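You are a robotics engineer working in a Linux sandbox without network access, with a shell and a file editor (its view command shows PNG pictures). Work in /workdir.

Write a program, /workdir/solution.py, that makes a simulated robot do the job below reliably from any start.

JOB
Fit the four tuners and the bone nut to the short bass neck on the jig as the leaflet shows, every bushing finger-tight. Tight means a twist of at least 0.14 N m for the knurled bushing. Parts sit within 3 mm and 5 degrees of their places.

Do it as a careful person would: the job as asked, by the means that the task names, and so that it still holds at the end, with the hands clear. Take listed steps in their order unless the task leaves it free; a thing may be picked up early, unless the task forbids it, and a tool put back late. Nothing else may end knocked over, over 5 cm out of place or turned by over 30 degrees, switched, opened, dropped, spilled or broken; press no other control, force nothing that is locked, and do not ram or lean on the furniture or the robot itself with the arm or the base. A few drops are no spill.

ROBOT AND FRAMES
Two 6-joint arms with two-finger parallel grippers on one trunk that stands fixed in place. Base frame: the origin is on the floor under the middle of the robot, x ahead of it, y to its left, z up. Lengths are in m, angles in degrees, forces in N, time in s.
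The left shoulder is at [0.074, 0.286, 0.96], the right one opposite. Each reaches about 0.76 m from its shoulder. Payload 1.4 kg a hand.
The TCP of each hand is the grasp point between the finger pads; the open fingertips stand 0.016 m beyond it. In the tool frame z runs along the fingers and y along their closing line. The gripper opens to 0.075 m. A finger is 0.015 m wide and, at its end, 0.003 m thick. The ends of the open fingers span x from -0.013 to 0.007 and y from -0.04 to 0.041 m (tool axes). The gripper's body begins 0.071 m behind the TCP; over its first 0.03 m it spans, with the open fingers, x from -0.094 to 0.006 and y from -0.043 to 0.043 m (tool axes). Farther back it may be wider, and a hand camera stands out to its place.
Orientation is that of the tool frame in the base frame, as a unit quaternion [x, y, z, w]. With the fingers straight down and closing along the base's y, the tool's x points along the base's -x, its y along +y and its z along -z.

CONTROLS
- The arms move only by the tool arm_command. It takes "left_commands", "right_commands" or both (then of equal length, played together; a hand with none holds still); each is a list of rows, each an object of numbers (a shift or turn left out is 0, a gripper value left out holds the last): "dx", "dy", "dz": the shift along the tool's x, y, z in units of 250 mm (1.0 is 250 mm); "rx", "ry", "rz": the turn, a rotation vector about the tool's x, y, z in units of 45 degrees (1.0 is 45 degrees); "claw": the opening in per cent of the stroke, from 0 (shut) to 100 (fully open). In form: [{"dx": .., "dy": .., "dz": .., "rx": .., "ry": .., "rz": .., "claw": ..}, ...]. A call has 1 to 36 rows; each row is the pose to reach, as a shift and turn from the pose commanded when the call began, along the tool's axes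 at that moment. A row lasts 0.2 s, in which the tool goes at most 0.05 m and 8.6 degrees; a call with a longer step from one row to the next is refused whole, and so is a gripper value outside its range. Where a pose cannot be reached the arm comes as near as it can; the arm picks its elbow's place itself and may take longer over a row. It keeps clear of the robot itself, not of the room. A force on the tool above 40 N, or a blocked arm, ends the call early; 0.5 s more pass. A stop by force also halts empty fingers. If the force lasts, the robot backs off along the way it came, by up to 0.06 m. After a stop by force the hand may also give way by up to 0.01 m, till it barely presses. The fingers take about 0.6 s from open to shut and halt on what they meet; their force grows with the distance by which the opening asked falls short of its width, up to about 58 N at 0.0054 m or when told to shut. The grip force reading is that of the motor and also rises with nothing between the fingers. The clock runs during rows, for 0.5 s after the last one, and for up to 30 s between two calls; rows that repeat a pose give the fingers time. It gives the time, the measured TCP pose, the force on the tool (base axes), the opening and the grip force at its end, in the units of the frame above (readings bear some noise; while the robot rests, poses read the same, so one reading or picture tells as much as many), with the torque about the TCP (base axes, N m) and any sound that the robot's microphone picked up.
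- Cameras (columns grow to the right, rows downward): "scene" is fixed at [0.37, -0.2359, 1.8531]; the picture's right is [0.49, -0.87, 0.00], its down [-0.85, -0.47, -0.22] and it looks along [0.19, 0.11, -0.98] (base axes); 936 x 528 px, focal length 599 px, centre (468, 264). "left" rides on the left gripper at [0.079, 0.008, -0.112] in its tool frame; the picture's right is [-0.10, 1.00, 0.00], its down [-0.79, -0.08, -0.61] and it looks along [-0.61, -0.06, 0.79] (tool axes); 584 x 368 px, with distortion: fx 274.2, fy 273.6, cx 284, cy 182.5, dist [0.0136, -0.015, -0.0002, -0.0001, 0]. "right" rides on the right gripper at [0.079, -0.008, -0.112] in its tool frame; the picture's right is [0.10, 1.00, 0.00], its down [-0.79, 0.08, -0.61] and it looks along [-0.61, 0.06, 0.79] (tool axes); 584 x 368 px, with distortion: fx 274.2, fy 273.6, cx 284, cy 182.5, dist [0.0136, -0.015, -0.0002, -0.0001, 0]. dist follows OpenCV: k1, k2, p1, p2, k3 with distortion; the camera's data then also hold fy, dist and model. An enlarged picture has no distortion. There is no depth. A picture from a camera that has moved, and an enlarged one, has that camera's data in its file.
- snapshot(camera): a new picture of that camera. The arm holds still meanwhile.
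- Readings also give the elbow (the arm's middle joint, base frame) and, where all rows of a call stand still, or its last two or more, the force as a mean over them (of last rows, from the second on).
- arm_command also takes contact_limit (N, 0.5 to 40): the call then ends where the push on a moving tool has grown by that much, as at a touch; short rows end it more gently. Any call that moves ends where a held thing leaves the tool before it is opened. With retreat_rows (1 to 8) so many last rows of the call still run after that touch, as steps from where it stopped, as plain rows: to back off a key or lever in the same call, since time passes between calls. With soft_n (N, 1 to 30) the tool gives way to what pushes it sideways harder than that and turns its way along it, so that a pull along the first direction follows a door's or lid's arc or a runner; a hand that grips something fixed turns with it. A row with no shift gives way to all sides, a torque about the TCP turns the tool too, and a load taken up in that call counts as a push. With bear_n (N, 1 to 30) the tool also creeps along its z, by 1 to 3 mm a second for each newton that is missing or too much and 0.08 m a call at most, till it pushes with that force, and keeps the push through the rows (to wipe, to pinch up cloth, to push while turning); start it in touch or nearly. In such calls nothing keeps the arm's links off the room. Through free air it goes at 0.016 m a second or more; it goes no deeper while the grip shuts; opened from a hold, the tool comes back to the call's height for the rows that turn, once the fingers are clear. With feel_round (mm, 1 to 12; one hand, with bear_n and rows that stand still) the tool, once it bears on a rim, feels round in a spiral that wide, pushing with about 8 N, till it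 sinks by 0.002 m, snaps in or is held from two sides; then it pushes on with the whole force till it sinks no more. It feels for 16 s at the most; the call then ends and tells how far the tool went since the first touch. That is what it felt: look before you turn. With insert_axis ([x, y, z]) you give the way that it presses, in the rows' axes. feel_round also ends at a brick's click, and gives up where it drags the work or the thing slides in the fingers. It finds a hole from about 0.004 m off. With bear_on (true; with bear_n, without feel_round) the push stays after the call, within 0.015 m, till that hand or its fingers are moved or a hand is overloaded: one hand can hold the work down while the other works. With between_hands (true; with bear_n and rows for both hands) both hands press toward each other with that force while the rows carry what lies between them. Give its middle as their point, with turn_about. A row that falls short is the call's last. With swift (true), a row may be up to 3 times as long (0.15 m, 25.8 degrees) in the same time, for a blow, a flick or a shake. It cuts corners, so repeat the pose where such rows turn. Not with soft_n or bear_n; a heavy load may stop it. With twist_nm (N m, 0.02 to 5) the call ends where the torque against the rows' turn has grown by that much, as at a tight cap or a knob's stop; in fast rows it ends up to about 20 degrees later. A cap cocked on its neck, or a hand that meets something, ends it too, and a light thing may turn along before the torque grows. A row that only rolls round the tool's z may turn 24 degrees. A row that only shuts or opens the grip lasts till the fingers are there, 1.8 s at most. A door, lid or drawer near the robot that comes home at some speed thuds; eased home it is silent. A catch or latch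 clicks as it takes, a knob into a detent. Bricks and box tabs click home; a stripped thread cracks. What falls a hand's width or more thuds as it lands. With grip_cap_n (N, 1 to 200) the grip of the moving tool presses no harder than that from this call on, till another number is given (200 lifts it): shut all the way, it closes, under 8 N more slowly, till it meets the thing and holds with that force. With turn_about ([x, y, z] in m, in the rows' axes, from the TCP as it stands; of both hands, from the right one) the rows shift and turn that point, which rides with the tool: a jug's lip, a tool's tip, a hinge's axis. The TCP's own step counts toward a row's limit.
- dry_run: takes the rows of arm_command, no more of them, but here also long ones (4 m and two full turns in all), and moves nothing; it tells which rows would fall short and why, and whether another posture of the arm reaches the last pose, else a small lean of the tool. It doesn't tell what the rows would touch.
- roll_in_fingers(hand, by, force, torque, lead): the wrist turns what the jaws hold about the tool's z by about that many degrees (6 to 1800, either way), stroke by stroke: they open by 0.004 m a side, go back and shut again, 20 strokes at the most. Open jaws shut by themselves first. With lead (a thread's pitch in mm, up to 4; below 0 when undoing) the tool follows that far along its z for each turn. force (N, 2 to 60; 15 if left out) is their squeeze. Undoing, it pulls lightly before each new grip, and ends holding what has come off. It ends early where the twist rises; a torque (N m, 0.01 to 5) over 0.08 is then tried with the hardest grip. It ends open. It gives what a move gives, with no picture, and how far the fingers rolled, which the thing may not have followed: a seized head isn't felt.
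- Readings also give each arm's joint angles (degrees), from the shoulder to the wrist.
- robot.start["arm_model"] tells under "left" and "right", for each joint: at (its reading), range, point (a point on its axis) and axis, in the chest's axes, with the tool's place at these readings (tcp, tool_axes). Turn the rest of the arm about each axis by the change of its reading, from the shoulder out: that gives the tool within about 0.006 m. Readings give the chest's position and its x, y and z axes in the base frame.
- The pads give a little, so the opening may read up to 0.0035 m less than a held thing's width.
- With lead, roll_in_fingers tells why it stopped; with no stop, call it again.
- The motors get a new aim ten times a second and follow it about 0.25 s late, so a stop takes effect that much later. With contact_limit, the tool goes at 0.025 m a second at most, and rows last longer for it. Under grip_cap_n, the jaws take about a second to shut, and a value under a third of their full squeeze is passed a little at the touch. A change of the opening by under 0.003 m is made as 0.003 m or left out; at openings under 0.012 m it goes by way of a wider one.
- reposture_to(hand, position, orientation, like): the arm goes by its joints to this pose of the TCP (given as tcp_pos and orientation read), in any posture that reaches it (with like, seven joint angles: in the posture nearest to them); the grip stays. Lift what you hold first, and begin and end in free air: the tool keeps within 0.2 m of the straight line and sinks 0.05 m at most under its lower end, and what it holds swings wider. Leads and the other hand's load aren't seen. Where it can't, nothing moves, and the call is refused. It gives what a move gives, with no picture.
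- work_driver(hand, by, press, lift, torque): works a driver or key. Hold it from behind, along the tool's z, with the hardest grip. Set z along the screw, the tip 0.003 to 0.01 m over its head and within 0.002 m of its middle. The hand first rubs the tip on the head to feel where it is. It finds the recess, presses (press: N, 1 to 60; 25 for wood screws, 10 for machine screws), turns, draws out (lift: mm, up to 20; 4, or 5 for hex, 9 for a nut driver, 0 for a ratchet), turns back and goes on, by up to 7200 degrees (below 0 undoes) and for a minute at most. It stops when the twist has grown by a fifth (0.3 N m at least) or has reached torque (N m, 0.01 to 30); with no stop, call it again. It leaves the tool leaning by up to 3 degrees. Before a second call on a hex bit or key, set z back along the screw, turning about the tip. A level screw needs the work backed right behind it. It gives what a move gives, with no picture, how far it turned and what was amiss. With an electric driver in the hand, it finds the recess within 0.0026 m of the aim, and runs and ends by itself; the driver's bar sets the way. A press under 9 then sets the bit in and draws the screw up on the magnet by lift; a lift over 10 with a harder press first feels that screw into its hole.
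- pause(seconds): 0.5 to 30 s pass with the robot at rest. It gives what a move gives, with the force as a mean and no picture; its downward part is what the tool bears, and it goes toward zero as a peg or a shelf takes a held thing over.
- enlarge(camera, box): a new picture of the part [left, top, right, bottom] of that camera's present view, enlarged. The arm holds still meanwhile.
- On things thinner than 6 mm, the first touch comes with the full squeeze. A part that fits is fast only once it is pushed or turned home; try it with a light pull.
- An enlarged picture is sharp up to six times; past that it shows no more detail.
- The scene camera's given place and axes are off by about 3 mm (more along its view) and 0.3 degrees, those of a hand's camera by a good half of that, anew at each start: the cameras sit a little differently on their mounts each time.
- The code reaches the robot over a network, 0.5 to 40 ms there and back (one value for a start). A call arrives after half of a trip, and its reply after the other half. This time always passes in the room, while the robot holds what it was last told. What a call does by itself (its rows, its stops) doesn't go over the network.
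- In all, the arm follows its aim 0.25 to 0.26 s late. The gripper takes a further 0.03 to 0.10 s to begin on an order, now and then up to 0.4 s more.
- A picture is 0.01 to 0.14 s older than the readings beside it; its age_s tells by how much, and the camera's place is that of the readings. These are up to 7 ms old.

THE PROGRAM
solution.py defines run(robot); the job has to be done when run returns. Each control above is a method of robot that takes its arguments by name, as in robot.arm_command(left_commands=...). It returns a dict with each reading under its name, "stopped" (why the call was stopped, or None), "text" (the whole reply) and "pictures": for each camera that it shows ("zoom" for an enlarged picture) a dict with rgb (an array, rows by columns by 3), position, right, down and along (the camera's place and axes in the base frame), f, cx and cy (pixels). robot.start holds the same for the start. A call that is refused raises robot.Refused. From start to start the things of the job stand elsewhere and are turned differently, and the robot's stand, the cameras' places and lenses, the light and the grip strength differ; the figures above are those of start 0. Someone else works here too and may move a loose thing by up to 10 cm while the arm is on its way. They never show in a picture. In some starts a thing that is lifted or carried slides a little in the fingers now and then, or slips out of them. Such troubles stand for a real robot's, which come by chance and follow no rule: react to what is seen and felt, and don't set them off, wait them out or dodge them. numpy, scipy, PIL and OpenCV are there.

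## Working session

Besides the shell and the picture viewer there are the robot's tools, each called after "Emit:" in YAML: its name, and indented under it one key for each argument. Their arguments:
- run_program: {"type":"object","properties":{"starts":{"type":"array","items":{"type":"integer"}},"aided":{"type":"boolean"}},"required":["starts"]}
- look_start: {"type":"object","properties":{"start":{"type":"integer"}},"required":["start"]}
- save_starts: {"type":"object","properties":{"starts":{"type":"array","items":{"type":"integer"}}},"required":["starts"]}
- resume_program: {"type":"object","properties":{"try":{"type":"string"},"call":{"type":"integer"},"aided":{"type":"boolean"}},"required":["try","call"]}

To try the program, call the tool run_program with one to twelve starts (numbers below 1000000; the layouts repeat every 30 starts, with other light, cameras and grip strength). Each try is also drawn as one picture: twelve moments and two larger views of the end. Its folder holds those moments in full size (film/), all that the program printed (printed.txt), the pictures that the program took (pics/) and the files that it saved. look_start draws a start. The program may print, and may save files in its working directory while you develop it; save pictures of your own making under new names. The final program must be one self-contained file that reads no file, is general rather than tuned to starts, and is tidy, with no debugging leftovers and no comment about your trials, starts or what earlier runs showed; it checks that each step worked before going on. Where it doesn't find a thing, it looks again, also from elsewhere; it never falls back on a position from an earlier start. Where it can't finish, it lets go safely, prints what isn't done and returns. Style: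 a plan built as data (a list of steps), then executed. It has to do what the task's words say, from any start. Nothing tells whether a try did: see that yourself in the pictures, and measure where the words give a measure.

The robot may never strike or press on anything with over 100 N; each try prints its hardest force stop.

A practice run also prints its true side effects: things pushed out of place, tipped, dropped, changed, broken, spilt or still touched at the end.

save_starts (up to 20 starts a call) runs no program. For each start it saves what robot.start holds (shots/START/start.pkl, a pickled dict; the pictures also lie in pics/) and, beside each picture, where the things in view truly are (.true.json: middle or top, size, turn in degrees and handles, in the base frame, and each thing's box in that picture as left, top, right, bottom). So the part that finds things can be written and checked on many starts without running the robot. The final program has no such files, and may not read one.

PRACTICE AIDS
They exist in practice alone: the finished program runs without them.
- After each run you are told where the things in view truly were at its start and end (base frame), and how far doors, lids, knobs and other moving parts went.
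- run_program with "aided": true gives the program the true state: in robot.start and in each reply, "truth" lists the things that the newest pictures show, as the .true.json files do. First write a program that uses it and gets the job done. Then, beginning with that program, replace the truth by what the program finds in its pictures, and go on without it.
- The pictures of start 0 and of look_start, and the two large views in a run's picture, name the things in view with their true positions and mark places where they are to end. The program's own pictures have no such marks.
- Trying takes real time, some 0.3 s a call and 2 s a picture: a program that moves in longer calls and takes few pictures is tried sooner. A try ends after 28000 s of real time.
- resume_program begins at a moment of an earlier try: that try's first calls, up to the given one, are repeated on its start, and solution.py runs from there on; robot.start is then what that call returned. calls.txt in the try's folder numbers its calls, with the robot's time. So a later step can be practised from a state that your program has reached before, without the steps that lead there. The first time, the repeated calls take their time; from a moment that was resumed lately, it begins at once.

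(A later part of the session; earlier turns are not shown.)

View /tmp/a.png

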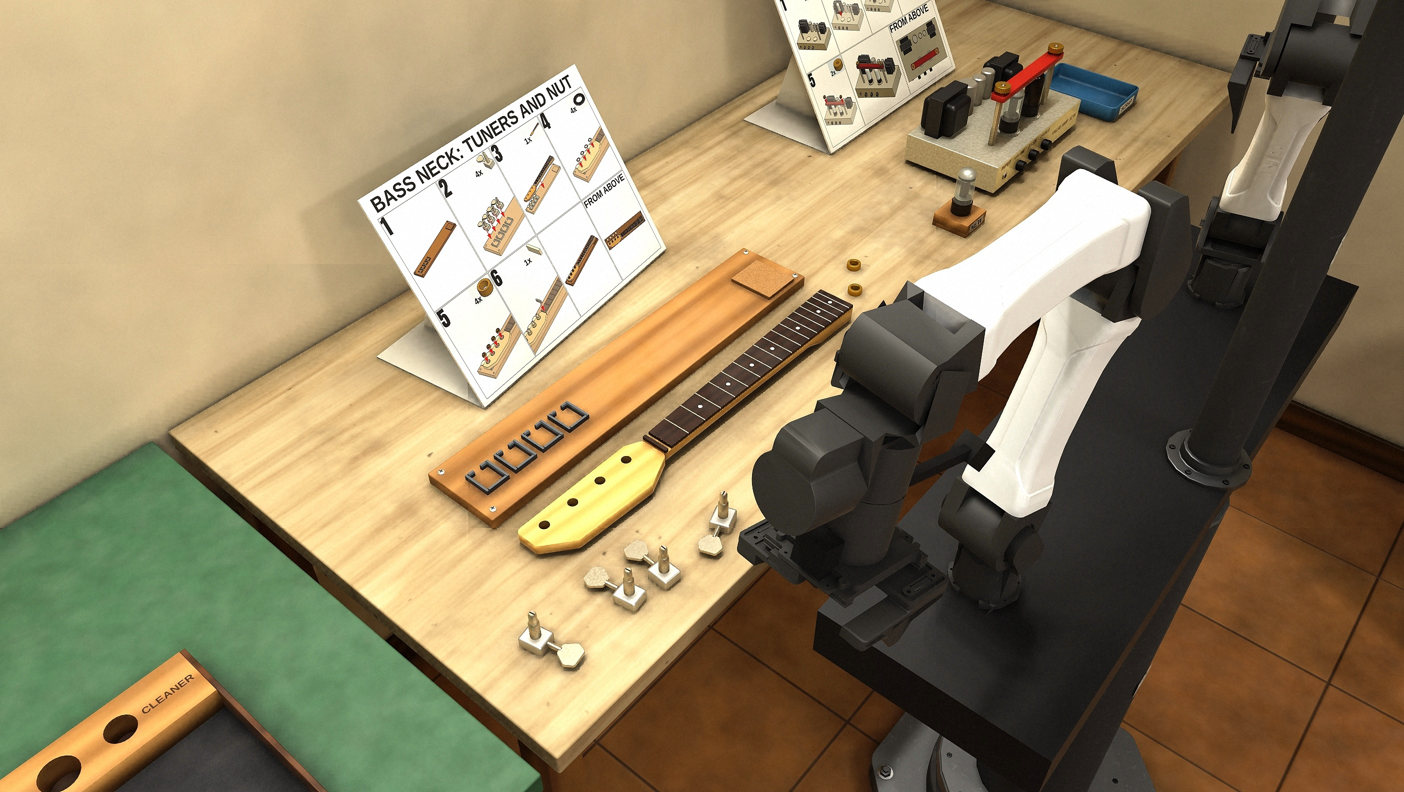

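```bash
cd /workdir; wc -l src/*; cat src/00_head* src/10_shapes* src/20_vision*
```

```text
   93 src/00_head.py
  243 src/10_shapes.py
  263 src/20_vision.py
  365 src/30_arm.py
  243 src/40_cell.py
  164 src/50_grips.py
  233 src/60_moves.py
  121 src/65_neck.py
  148 src/70_rings.py
   58 src/90_plan.py
 1931 total
"""Fits four tuners, their washers and bushings, and the bone nut to a bass neck on its jig.

The parts are found by laying edge models over the pictures.  The same models tell where the
hands truly are, and a filter learns from this how the arms depart from their readings.
The jig stands too far off for an upright hand, so the hands work leaning forward.
"""
import collections
import contextlib
import dataclasses
import functools
import itertools

import cv2
import numpy as np
from scipy.spatial import ConvexHull, cKDTree
from scipy.spatial.transform import Rotation

MM = 0.001
DEG = np.pi / 180
BENCH = 0.74


class Setback(Exception):
    """A step did not do what it should."""


class Halt(Setback):
    """A move was ended early."""


# ---------------------------------------------------------------- poses (4 x 4 matrices)

def shift(x=0.0, y=0.0, z=0.0):
    pose = np.eye(4)
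    pose[:3, 3] = x, y, z
    return pose


def turn(axis, degrees):
    i, j = {"x": (1, 2), "y": (2, 0), "z": (0, 1)}[axis]
    pose = np.eye(4)
    pose[i, i] = pose[j, j] = np.cos(degrees * DEG)
    pose[j, i] = np.sin(degrees * DEG)
    pose[i, j] = -pose[j, i]
    return pose


def inverse(pose):
    out = np.eye(4)
    out[:3, :3] = pose[:3, :3].T
    out[:3, 3] = -pose[:3, :3].T @ pose[:3, 3]
    return out


def apply(pose, points):
    return np.asarray(points, float) @ pose[:3, :3].T + pose[:3, 3]


def motion(twist, pivot):
    """The move that turns by twist[3:] about the pivot and shifts by twist[:3]; one for each twist."""
    pose = np.tile(np.eye(4), twist.shape[:-1] + (1, 1))
    pose[..., :3, :3] = Rotation.from_rotvec(twist[..., 3:]).as_matrix()
    pose[..., :3, 3] = twist[..., :3] + pivot - pose[..., :3, :3] @ pivot
    return pose


def gap(pose, other):
    """The shift and the rotation vector, in base axes, that lead from other to pose."""
    spin = Rotation.from_matrix(pose[:3, :3] @ other[:3, :3].T).as_rotvec()
    return np.r_[pose[:3, 3] - other[:3, 3], spin]


def heading(pose):
    return np.arctan2(pose[1, 0], pose[0, 0]) / DEG


def slant(pose):
    return np.arccos(np.clip(pose[2, 2], -1, 1)) / DEG


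def wrap(degrees, period=360):
    return (degrees + period / 2) % period - period / 2


def standing(x, y, yaw=0.0, height=0.0):
    return shift(x, y, BENCH + height) @ turn("z", yaw)


def spread(xy, z, tilt, yaw):
    """Standard deviations of a pose, from millimetres and degrees."""
    return np.array([xy * MM, xy * MM, z * MM, tilt * DEG, tilt * DEG, yaw * DEG]) + 1e-7


# ---------------------------------------------------------------- shapes (in mm)

WALL, WOOD, CHERRY, CORK = (150, 135, 105), (175, 143, 97), (170, 110, 60), (160, 110, 62)
MAPLE, ROSEWOOD, WALNUT = (212, 160, 66), (62, 50, 50), (95, 62, 48)
BLACK, GRAPHITE, SLATE, SHADOW = (28, 28, 28), (35, 35, 35), (55, 58, 60), (55, 35, 18)
BONE, STEEL, BRASS, BRONZE, MIRROR = (240, 235, 212), (185, 178, 162), (235, 190, 50), (150, 95, 20), None


class Solid:
    """A convex piece of a thing: its face planes, its edges, points on its skin and its colour.

    traced tells which edges are looked for in pictures: "all", "upper" or "none".
    """

    def __init__(self, corners, colour, traced="all"):
        corners = np.asarray(corners, float) * MM
        hull = ConvexHull(corners)
        self.planes, face = np.unique(np.round(hull.equations, 7), axis=0, return_inverse=True)
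        self.corners, self.colour = corners[hull.vertices], colour
        self.triangles = corners[hull.simplices]
        ends, faces = [], []
        for i, simplex in enumerate(hull.simplices):
            for k, j in enumerate(hull.neighbors[i]):
                underneath = min(self.planes[face[i], 2], self.planes[face[j], 2]) < -0.9
                wanted = traced == "all" or (traced == "upper" and not underneath)
                if i < j and face[i] != face[j] and wanted:
                    a, b = corners[np.delete(simplex, k)]
                    cuts = np.linspace(a, b, int(np.linalg.norm(b - a) / 0.02) + 2)
                    ends += zip(cuts, cuts[1:])
                    faces += [(face[i], face[j])] * (len(cuts) - 1)
        self.ends, self.faces = np.reshape(ends, (-1, 2, 3)), np.array(faces, int).reshape(-1, 2)
        normals = self.planes[self.faces, :3]
        self.sharp = (normals[:, 0] * normals[:, 1]).sum(1) < 0.5

    @functools.lru_cache(None)
    def skin(self, spacing):
        points = [self.corners]
        for triangle in self.triangles:
            tip = np.linalg.norm(np.roll(triangle, 1, 0) - np.roll(triangle, -1, 0), axis=1).argmin()
            a, b, c = np.roll(triangle, -tip, 0)
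            length = max(np.linalg.norm(b - a), np.linalg.norm(c - a))
            for share in np.linspace(0, 1, int(length / spacing) + 2)[1:]:
                count = int(share * np.linalg.norm(c - b) / spacing) + 2
                points.append(np.linspace(a + share * (b - a), a + share * (c - a), count))
        points = np.concatenate(points)
        return points[np.unique(np.round(points / (0.7 * spacing)), axis=0, return_index=True)[1]]


def prism(outline, low, high, colour, traced="all"):
    return Solid([(x, y, z) for x, y in outline for z in (low, high)], colour, traced)


def box(xs, ys, zs, colour, traced="all"):
    return Solid(list(itertools.product(xs, ys, zs)), colour, traced)


def lathe(profile, colour, x=0.0, y=0.0, sides=24, traced="all"):
    """A round piece with an upright axis, from (diameter, height) pairs."""
    angles = np.arange(sides) * 2 * np.pi / sides
    return Solid([(x + d / 2 * np.cos(a), y + d / 2 * np.sin(a), z)
                  for d, z in profile for a in angles], colour, traced)


def spot(diameter, z, colour, x=0.0, y=0.0, sides=24):
    return lathe([(diameter, z), (diameter, z + 0.06)], colour, x, y, sides)


PITCH = 45.0
BOARD, RIM, CORK_TOP = 18.0, 25.0, 24.0
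CASE, THREAD_TOP, POST_TOP = 14.0, 38.0, 52.0
HEAD_BACK, HEAD_FACE, SLOT_FLOOR, FRETBOARD = 8.0, 22.0, 24.0, 29.0
NECK_AXIS, SLOT, NECK_END = -12.0, -180.0, -554.5
RIDGE, SEAT_PITCH, WASHER_THICK, BUSHING_HIGH, NUT_HIGH = 15.0, 48.0, 2.0, 9.0, 10.5


def half_width(y):
    return 19.0 + 9.0 * (y - SLOT) / (NECK_END - SLOT)


def jig_shape():
    """The origin is on the bench under the first pocket; the pockets follow along -y."""
    solids = [box((-52.2, 62.6), (40.0, -569.2), (0, BOARD), CHERRY),
              box((-47.0, 23.0), (-490.0, -549.5), (BOARD, CORK_TOP), CORK)]
    for x, y in itertools.product((-40.7, 50.6), (28.1, -560.3)):
        solids.append(lathe([(7.4, BOARD), (4.4, BOARD + 1.5)], STEEL, x, y, 12))
    for y in -PITCH * np.arange(4):
        high = (BOARD, RIM)
        solids.append(box((-19.5, -16.0), (y - 17.4, y + 17.4), high, SLATE))
        for side in (-1, 1):
            solids.append(box((-19.5, 19.5), (y + side * 13.5, y + side * 17.4), high, SLATE))
            solids.append(box((16.0, 19.5), (y + side * 5.5, y + side * 17.4), high, SLATE))
    return solids


def neck_shape():
    """The origin is under the first hole, level with the back of the heel."""
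    def strip(start, end):
        return [(NECK_AXIS + side * half_width(y), y) for y in (start, end) for side in (-1, 1)]

    head = [(17.8, 23.8), (13.8, 27.8), (-15.9, 27.8), (-46.0, -9.9), (-52.0, -124.8),
            (-31.0, -172.0), (7.0, -172.0), (17.8, -150.0)]
    back = [(NECK_AXIS + half_width(y) * np.cos(a), y, SLOT_FLOOR - 22 * np.sin(a))
            for y in (-172.0, -470.0) for a in np.linspace(0, np.pi, 9)]
    solids = [prism(head, HEAD_BACK, HEAD_FACE, MAPLE, "upper"),
              prism(strip(SLOT - 3, NECK_END), SLOT_FLOOR, FRETBOARD, ROSEWOOD),
              prism(strip(SLOT + 3, SLOT + 8), SLOT_FLOOR, FRETBOARD, ROSEWOOD),
              Solid(back, MAPLE, "none"),
              prism(strip(-470.0, NECK_END), 0, SLOT_FLOOR, MAPLE, "none")]
    solids += [spot(13.0, HEAD_FACE, SHADOW, 0, -PITCH * i) for i in range(4)]
    frets = SLOT - 583.2 * (1 - 0.5 ** (np.arange(18) / 12))
    solids += [spot(5.5, FRETBOARD, BONE, NECK_AXIS, frets[i - 1:i + 1].mean(), 12)
               for i in (3, 5, 7, 9, 12, 15, 17)]
    return solids


def tuner_shape(dull):
    """The origin is under the post; the key points along x.  The lid shines, but for a dull margin."""
    def rounded(*corners):
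        return [(sx * (15.0 - a), sy * (12.9 - b), z) for sx in (-1, 1) for sy in (-1, 1) for a, b, z in corners]

    key = [(x, side * y) for x, y in ((30.6, 5.9), (44.3, 14.7), (55.0, 9.8)) for side in (-1, 1)]
    return [Solid(rounded((2, 2, 0), (0, 2, 2), (2, 0, 2), (0, 2, CASE - 1.3), (2, 0, CASE - 1.3)), MIRROR),
            Solid(rounded((dull, 2, CASE - 1.3), (2, dull, CASE - 1.3), (2, 2, CASE)), (225, 222, 212)),
            Solid(rounded(*[(a, b, CASE - z) for a, b in ((-0.05, 2), (2, -0.05)) for z in (1.3, 3.5)]), STEEL, "none"),
            prism(key, 8.2, 11.7, STEEL, "upper"), box((15, 31), (-2.2, 2.2), (7.8, 12), STEEL, "none"),
            lathe([(11.8, CASE), (11.8, THREAD_TOP - 1.5), (9, THREAD_TOP)], MIRROR),
            lathe([(9, THREAD_TOP), (9, POST_TOP - 2.5), (6.2, POST_TOP)], MIRROR),
            spot(6.2, POST_TOP, STEEL, sides=16)]


def rest_shape():
    """The origin is on the bench under the first washer; the others follow along -y."""
    return [box((-21.8, 21.8), (24.5, -224.5), (0, 6), WALNUT),
            box((-3, 3), (21, -165), (6, RIDGE), WALNUT, "none"),
            box((-7, 7), (-186, -210), (6, 11), WALNUT, "none")]


def surroundings_shape():
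    """What the hands keep out of, in the jig's frame: the leaflet behind it and the next workplace."""
    return [box((85, 400), (-1500, 600), (0, 250), WALL, "none"),
            box((-160, 400), (-1500, -940), (0, 200), WALL, "none"),
            box((-178, -106), (-896, -824), (0, 26), WALL, "none"),
            lathe([(48, 0), (48, 105)], WALL, -142, -860, 12, "none")]


def ring_shape(outer, high, colour):
    return [lathe([(outer - 1.6, 0), (outer, 0.8), (outer, high - 0.6), (outer - 1, high - 0.1)], colour, sides=32)]


def finger_shape(side):
    """In tool axes, with the pad at y = 0; from its end back to the slide."""
    sections = [[(x, side * y, z) for x in (back, 6.0) for y in (0, thick)]
                for back, thick, z in ((-5.9, 2.9, 14.3), (-26.2, 7.5, -12.3), (-50.0, 26.1, -58.2))]
    return [Solid(sections[0] + sections[1], BLACK), Solid(sections[1] + sections[2], BLACK)]


SHAPES = {
    "jig": jig_shape(),
    "neck": neck_shape(),
    "tuner": tuner_shape(0.1),
    "tuner from above": tuner_shape(1.7),
    "rest": rest_shape(),
    "washer": ring_shape(24, WASHER_THICK, GRAPHITE) + [spot(13.3, WASHER_THICK, WALNUT)],
    "bushing": ring_shape(20.3, BUSHING_HIGH, BRONZE) + [spot(19.8, BUSHING_HIGH - 0.1, BRASS),
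                                                         spot(13.6, BUSHING_HIGH, (85, 62, 35))],
    "nut": [box((-19, 19), (-2.4, 2.4), (0, NUT_HIGH), BONE)],
    "bench": [box((-500, 700), (-1500, 1500), (-30, 0), WOOD, "none")],
    "surroundings": surroundings_shape(),
    "finger+": finger_shape(1),
    "finger-": finger_shape(-1),
    "palm": [box((-94, 6), (-48, 48), (-101, -58), BLACK, "none"),
             box((-76, -12), (-32, 32), (-200, -101), BLACK, "none")],
    "camera": [box((62, 96), (-25, 25), (-132, -100), BLACK, "none"),
               box((-12, 70), (-6, 6), (-135, -112), BLACK, "none")],
}


class Thing:
    """A shape at a pose."""

    def __init__(self, kind, pose):
        self.kind, self.pose, self.solids = kind, pose, SHAPES[kind]

    @property
    def place(self):
        return self.pose[:3, 3]

    def moved(self, move):
        return Thing(self.kind, move @ self.pose)

    def skin(self, spacing=0.004):
        return apply(self.pose, np.concatenate([solid.skin(spacing) for solid in self.solids]))


GROUND = Thing("bench", standing(0.6, 0))


def hand_parts(pose, width):
    return [Thing("finger+", pose @ shift(y=width / 2)), Thing("finger-", pose @ shift(y=-width / 2)),
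            Thing("palm", pose)]


@functools.lru_cache(None)
def hand_skin(width):
    parts = hand_parts(np.eye(4), width) + [Thing("camera", np.eye(4))]
    return np.concatenate([part.skin(0.003 if "finger" in part.kind else 0.008) for part in parts])


class Relief:
    """How high the things stand over each square millimetre of the bench, with a margin round them."""

    CORNER, SIZE = np.array([0.0, -0.9]), np.array([1000, 1800])

    def __init__(self, things, margin):
        heights = np.zeros(self.SIZE, np.float32)
        solids = [apply(thing.pose, solid.corners) for thing in things for solid in thing.solids]
        for corners in sorted(solids, key=lambda corners: corners[:, 2].max()):
            outline = cv2.convexHull(self.cells(corners)[:, ::-1].copy())
            cv2.fillConvexPoly(heights, outline, float(corners[:, 2].max() - BENCH))
        disc = cv2.getStructuringElement(cv2.MORPH_ELLIPSE, (2 * round(margin / MM) + 1,) * 2)
        self.heights = cv2.dilate(heights, disc)

    def cells(self, points):
        return np.clip(np.round((points[:, :2] - self.CORNER) / MM), 0, self.SIZE - 1).astype(np.int32)

    def under(self, points):
        return BENCH + self.heights[tuple(self.cells(points).T)].astype(float)

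    def headroom(self, points):
        return (points[:, 2] - self.under(points)).min()

    def lay(self, thing):
        """The pose in which a thing with a flat base comes to rest at its place, level or leaning."""
        pose = standing(*thing.place[:2], heading(thing.pose))
        base = Thing(thing.kind, pose).skin(0.002)
        base = base[base[:, 2] < BENCH + MM]
        props = np.c_[base[:, :2] - pose[:2, 3], self.under(base) - BENCH]
        planes = ConvexHull(np.vstack([props, (0, 0, -1)])).equations
        plane = min(planes[planes[:, 2] > 0.01], key=lambda plane: -plane[3] / plane[2])
        tilt = np.cross((0, 0, 1), plane[:3]) / np.sinc(np.arccos(min(plane[2], 1)) / np.pi)
        return motion(np.r_[0, 0, -plane[3] / plane[2], tilt], pose[:3, 3]) @ pose


# ---------------------------------------------------------------- laying shapes over pictures

class View:
    """A picture with its camera; the pose's axes are the picture's right, down and along."""

    def __init__(self, picture):
        self.rgb = np.ascontiguousarray(picture["rgb"], np.uint8)
        self.size = np.array(self.rgb.shape[1::-1])
        self.focal = np.array([picture["f"], picture.get("fy", picture["f"])], float)
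        self.centre = np.array([picture["cx"], picture["cy"]], float)
        self.bend = np.asarray(picture.get("dist", (0, 0)), float)[:2]
        self.pose = np.eye(4)
        axes = np.stack([picture["right"], picture["down"], picture["along"]], 1)
        self.pose[:3, :3] = Rotation.from_matrix(axes).as_matrix()
        self.pose[:3, 3] = picture["position"]
        self.blurred = {}

    def swell(self, flat):
        r2 = np.minimum((flat ** 2).sum(-1, keepdims=True), 2.0)
        return 1 + r2 * (self.bend[0] + r2 * self.bend[1])

    def depth(self, points):
        return (points - self.pose[:3, 3]) @ self.pose[:3, 2]

    def project(self, points):
        local = (np.asarray(points, float) - self.pose[:3, 3]) @ self.pose[:3, :3]
        flat = local[..., :2] / np.maximum(local[..., 2:], 1e-3)
        return flat * self.swell(flat) * self.focal + self.centre

    def rays(self, pixels):
        flat = (np.asarray(pixels, float) - self.centre) / self.focal
        flat = flat / self.swell(flat / self.swell(flat))
        return flat @ self.pose[:3, :2].T + self.pose[:3, 2]

    def shows(self, pixels, border=0):
        return ((pixels > border) & (pixels < self.size - border)).all(-1)

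    def gain(self):
        """The factors that bring the bench top, which most of the work area shows, to its own colour."""
        level = np.stack(np.meshgrid(np.linspace(0.4, 0.8, 40), np.linspace(-0.5, 0.4, 80), BENCH), -1)
        pixels = self.project(level.reshape(-1, 3))
        seen = self.colours(pixels[None], 2.0)[0, self.shows(pixels)]
        return np.float32(WOOD) / np.median(seen, axis=0).clip(20) if len(seen) else 1.0

    def colours(self, pixels, blur):
        if blur not in self.blurred:
            self.blurred[blur] = cv2.GaussianBlur(self.rgb, (0, 0), blur)
        return cv2.remap(self.blurred[blur], (pixels - 0.5).astype(np.float32), None,
                         cv2.INTER_LINEAR, borderMode=cv2.BORDER_REPLICATE).astype(np.float32)


def cast(view, things, pixels):
    """What each pixel should show: its depth, the solid's number and its colour (nan: a mirror)."""
    rays = view.rays(pixels)
    depth, owner = np.full(len(rays), 9.0), np.full(len(rays), -1)
    colour = np.tile(np.array(WALL, float), (len(rays), 1))
    number = -1
    for thing in things:
        eye, local = apply(inverse(thing.pose), view.pose[:3, 3]), rays @ thing.pose[:3, :3]
        for solid in thing.solids:
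            number += 1
            corners = apply(thing.pose, solid.corners)
            ahead = view.depth(corners) > 0.01
            if not ahead.any():
                continue
            near = np.arange(len(rays))
            if ahead.all():
                outline = view.project(corners)
                near = near[((pixels > outline.min(0) - 2) & (pixels < outline.max(0) + 2)).all(1)]
            if not len(near):
                continue
            slope = local[near] @ solid.planes[:, :3].T + 1e-12
            meets = -(solid.planes[:, :3] @ eye + solid.planes[:, 3]) / slope
            entries = np.where(slope < 0, meets, -9.0)
            face, entry = entries.argmax(1), entries.max(1)
            hit = (entry < np.where(slope > 0, meets, 9.0).min(1)) & (entry > 0) & (entry < depth[near])
            upward = solid.planes[face[hit], :3] @ thing.pose[2, :3]
            near = near[hit]
            depth[near], owner[near] = entry[hit], number
            shade = (0.65 + 0.35 * upward)[:, None]
            colour[near] = shade * solid.colour if solid.colour else np.nan
    return depth, owner, colour


class Edges:
    """Points on the visible edges of some things, with the change of colour expected at each."""

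    def __init__(self, view, things, others, spacing=4.0):
        ends, owners, number = [np.zeros((0, 2, 3))], [np.zeros((0, 2), int)], -1
        for k, thing in enumerate(things):
            eye = apply(inverse(thing.pose), view.pose[:3, 3])
            for solid in thing.solids:
                number += 1
                if len(solid.ends):
                    front = (solid.planes[:, :3] @ eye + solid.planes[:, 3] > 0)[solid.faces].sum(1)
                    seen = (front == 1) | ((front == 2) & solid.sharp)
                    ends.append(apply(thing.pose, solid.ends[seen]))
                    owners.append(np.tile([number, k], (seen.sum(), 1)))
        ends, owners = np.concatenate(ends), np.concatenate(owners)
        pixels = view.project(ends)
        keep = (view.depth(ends) > 0.02).all(1) & view.shows(pixels.mean(1), -0.3 * view.size[0])
        ends, owners, run = ends[keep], owners[keep], pixels[keep, 1] - pixels[keep, 0]
        lengths = np.linalg.norm(run, axis=1) + 1e-9
        marks = np.arange(spacing / 2, lengths.sum(), max(spacing, lengths.sum() / 2500))
        piece = np.searchsorted(lengths.cumsum(), marks)
        share = (lengths.cumsum()[piece] - marks) / lengths[piece]
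        points = ends[piece, 1] + share[:, None] * (ends[piece, 0] - ends[piece, 1])
        normals = (run[piece] / lengths[piece, None])[:, ::-1] * [1, -1]
        pixels = view.project(points)
        sides = np.concatenate([pixels + 1.2 * normals, pixels - 1.2 * normals])
        depth, owner, colour = (np.array(np.split(a, 2)) for a in cast(view, things + others, sides))
        own, mirror = owner == owners[piece, 0], np.isnan(colour[..., 0]).any(0)
        hidden = (~own & (depth < view.depth(points) - 0.004 - 3 * view.depth(points) ** 2
                          / view.focal[0] / np.abs(view.pose[2, 3] - points[:, 2]).clip(0.02))).any(0)
        contrast = np.nan_to_num(colour[0] - colour[1])
        strength = np.linalg.norm(contrast, axis=1)
        keep = (view.shows(pixels, 4) & own.any(0) & ~hidden
                & np.where(mirror, ~np.isnan(colour[..., 0]).all(0), strength > 25))
        self.view, self.points, self.normals = view, points[keep], normals[keep]
        self.contrast = (contrast / (strength[:, None] + 1e-9))[keep]
        self.mirror, self.thing = mirror[keep], owners[piece, 1][keep]

    def response(self, change):
        """How well changes of colour (edges by trials by 3) match what is expected, 0 to 1."""
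        signed = np.einsum("ijk,ik->ij", change, self.contrast)
        value = np.where(self.mirror[:, None], 0.7 * np.linalg.norm(change, axis=2), signed)
        return value.clip(0) / (np.abs(value) + 12)

    def scores(self, moves, blur):
        """The mean match of the edges after each of the moves."""
        scores = []
        for some in np.array_split(moves, len(moves) // 400 + 1):
            points = np.einsum("kab,ib->ika", some[:, :3, :3], self.points) + some[:, :3, 3]
            pixels, step = self.view.project(points), blur * self.normals[:, None]
            change = self.view.colours(pixels + step, blur) - self.view.colours(pixels - step, blur)
            scores.append((self.response(0.5 * change) * self.view.shows(pixels)).mean(0))
        return np.concatenate(scores)

    def offsets(self, move, reach):
        """How far along its normal each edge is found, and how clearly."""
        steps = np.arange(-reach - 2, reach + 2.01, 0.5)
        pixels = self.view.project(apply(move, self.points))[:, None] + steps[:, None] * self.normals[:, None]
        along = 1.5 * self.normals[:, None, ::-1] * [1, -1]
        profile = sum(self.view.colours(pixels + k * along, 0.7) for k in (-1, 0, 1)) / 3
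        match, steps = self.response((profile[:, 3:] - profile[:, :-3]) / 1.5), steps[:-3] + 0.75
        left, middle, right = match[:, :-2], match[:, 1:-1], match[:, 2:]
        peaks = np.where((middle >= left) & (middle > right), middle, 0)
        best = (peaks * np.exp(-0.5 * (steps[1:-1] / reach) ** 2)).argmax(1)
        a, b, c = (m[np.arange(len(best)), best] for m in (left, middle, right))
        found = steps[1:-1][best] + 0.25 * ((a - c) / np.minimum(a - 2 * b + c, -1e-6)).clip(-2, 2)
        return found, (2.5 * peaks[np.arange(len(best)), best] - 0.25).clip(0, 1)

    def jacobian(self, move, pivot):
        points = apply(move, self.points)
        here = self.view.project(points)
        slope = np.stack([((self.view.project(points + 1e-5 * axis) - here) * self.normals).sum(1)
                          for axis in np.eye(3)], 1) / 1e-5
        return np.hstack([slope, np.cross(points - pivot, slope)])


class Fit:
    """The move that lays some things over pictures of them, and how well it does.

    sigma holds the move to what is likely; information is what the pictures tell about it,
    and quality the share of the expected edges that is seen.
    """

    def __init__(self, views, things, others, pivot, sigma, reaches=(6, 3, 1.5), start=None):
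        self.move = np.eye(4) if start is None else start
        self.information, self.quality, self.count = np.zeros((6, 6)), 0.0, 0
        self.shares = np.zeros((2, len(things)))
        prior = np.diag(np.asarray(sigma) ** -2.0) if np.ndim(sigma) == 1 else np.linalg.inv(sigma)
        for reach in reaches:
            moved = [thing.moved(self.move) for thing in things]
            sets = [e for e in (Edges(view, moved, others) for view in views) if len(e.points)]
            if not sets:
                return
            base = inverse(self.move)
            for _ in range(3):
                since, centre = self.move @ base, apply(self.move, pivot)
                found, clear = map(np.concatenate, zip(*(e.offsets(since, reach) for e in sets)))
                jacobian = np.concatenate([e.jacobian(since, centre) for e in sets])
                so_far, step = gap(self.move @ shift(*pivot), shift(*pivot)), np.zeros(6)
                for width in (reach, 0.6 * reach, 0.4 * reach + 0.2):
                    weight = clear / (1 + ((found - jacobian @ step) / width) ** 2) ** 2
                    self.information = jacobian.T @ (jacobian * weight[:, None]) / (2 + reach) ** 2
                    pull = jacobian.T @ (weight * found) / (2 + reach) ** 2
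                    step = np.linalg.solve(self.information + prior, pull - prior @ so_far)
                self.move = motion(step, centre) @ self.move
        seen = clear * np.exp(-0.5 * ((found - jacobian @ step) / 1.2) ** 2)
        owner = np.concatenate([e.thing for e in sets])
        self.shares = np.array([np.bincount(owner, w, len(things)) for w in (seen, None)])
        self.quality, self.count = seen.mean(), len(seen)


def best_fit(views, things, others, pivot, sigma, moves, blur=2.0, tries=3):
    """Tries the moves on the first view and refines the best few that differ."""
    edges = Edges(views[0], things, others)
    if len(edges.points) < 10:
        return Fit(views, things, others, pivot, sigma)
    edges = Edges(views[0], things, others, 4.0 * max(1, len(edges.points) / 250))
    scores, fits = edges.scores(moves, blur), []
    probes = edges.points[::len(edges.points) // 6 + 1]
    places = views[0].project(np.einsum("kab,ib->kia", moves[:, :3, :3], probes) + moves[:, None, :3, 3])
    for _ in range(tries):
        best = scores.argmax()
        if fits and scores[best] < 0.75 * top:
            break
        top = top if fits else scores[best]
        fits.append(Fit(views, things, others, pivot, sigma, (3 * blur, 2 * blur, 3, 1.5), moves[best]))
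        scores[np.linalg.norm(places - places[best], axis=2).mean(1) < 3 * blur] = -1
    most = max(fit.count for fit in fits) + 1
    return max(fits, key=lambda fit: fit.quality * min(1, fit.count / most / 0.7))


def grid(pivot, axes, spans, steps):
    """Moves along and about the given axes: spans and steps hold three shifts and three turns."""
    ranges = [np.arange(-round(span / step), round(span / step) + 1) * step if span else [0.0]
              for span, step in zip(spans, steps)]
    twists = np.stack(np.meshgrid(*ranges), -1).reshape(-1, 2, 3) @ axes.T
    return motion(twists.reshape(-1, 6), pivot)


def scatter(pivot, sigma, count=600):
    """Moves of a likely size, the first of them none at all."""
    sizes = np.linspace(0, 2, count)[:, None] ** 0.5
    return motion(np.random.default_rng(0).normal(size=(count, 6)) * sigma * sizes, pivot)


def slopes(picture, hue, low, high):
    """Which way a map grows in that hue between two levels, with strong edges counting alike."""
    grey = np.clip((picture @ np.float32(hue) - low) / (high - low), 0.1, 0.9).astype(np.float32)
    slope = np.stack(np.gradient(cv2.GaussianBlur(grey, (0, 0), 1.2)), -1)
    return slope / (np.linalg.norm(slope, axis=2, keepdims=True) + 0.15)


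def likely_poses(view, model, top, yaws, region, ground, hue=None, step=0.0015):
    """Where and how turned a thing, lying as the model does on a ground of that colour, best matches the picture."""
    corners = apply(model.pose, np.concatenate([solid.corners for solid in model.solids]))
    radius = int(min(np.linalg.norm(corners[:, :2], axis=1).max(), 0.2) / step) + 4
    size = (np.subtract(region[1], region[0]) / step).astype(int) + 1
    x, y = np.meshgrid(*(region[0][i] + step * np.arange(-radius, size[i] + radius) for i in (0, 1)),
                       indexing="ij")
    level = np.stack([x, y, np.full_like(x, model.place[2] + top * MM)], -1)
    shown = view.shows(view.project(level), 2) & (view.depth(level) > 0.02)
    eye = View({"rgb": np.zeros((2 * radius + 1,) * 2 + (3,)), "f": 5 / step, "cx": radius, "cy": radius,
                "position": (0, 0, level[0, 0, 2] + 5), "right": (0, 1, 0), "down": (1, 0, 0),
                "along": (0, 0, -1)})
    _, owner, drawn = cast(eye, [model], np.indices(eye.size).T.reshape(-1, 2))
    drawn = np.where(owner[:, None] < 0, ground, np.where(np.isnan(drawn), STEEL, drawn))
    hue = (drawn - ground).mean(0) if hue is None else hue
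    drawn = drawn.reshape(eye.rgb.shape).astype(np.float32)
    low, high = np.dot(ground, hue), (drawn @ hue).max()
    field = slopes(view.colours(view.project(level), 0.7) * view.gain(), hue, low, high) * shown[..., None]
    best, best_yaw = np.full(size, -1.0), np.zeros(size)
    for yaw in yaws:
        spin = cv2.getRotationMatrix2D((radius, radius), float(yaw), 1)
        pattern = slopes(cv2.warpAffine(drawn, spin, drawn.shape[:2], borderValue=ground), hue, low, high)
        score = cv2.matchTemplate(field, pattern, cv2.TM_CCORR) / (pattern ** 2).sum()
        best_yaw[score > best], best = yaw, np.maximum(score, best)
    peaks = np.argwhere((best >= cv2.dilate(best, np.ones((9, 9)))) & (best > 0.25))
    return [(shift(*(region[0] + step * peak)) @ turn("z", best_yaw[tuple(peak)]) @ model.pose,
             best[tuple(peak)]) for peak in peaks[np.argsort(-best[tuple(peaks.T)])]]
```

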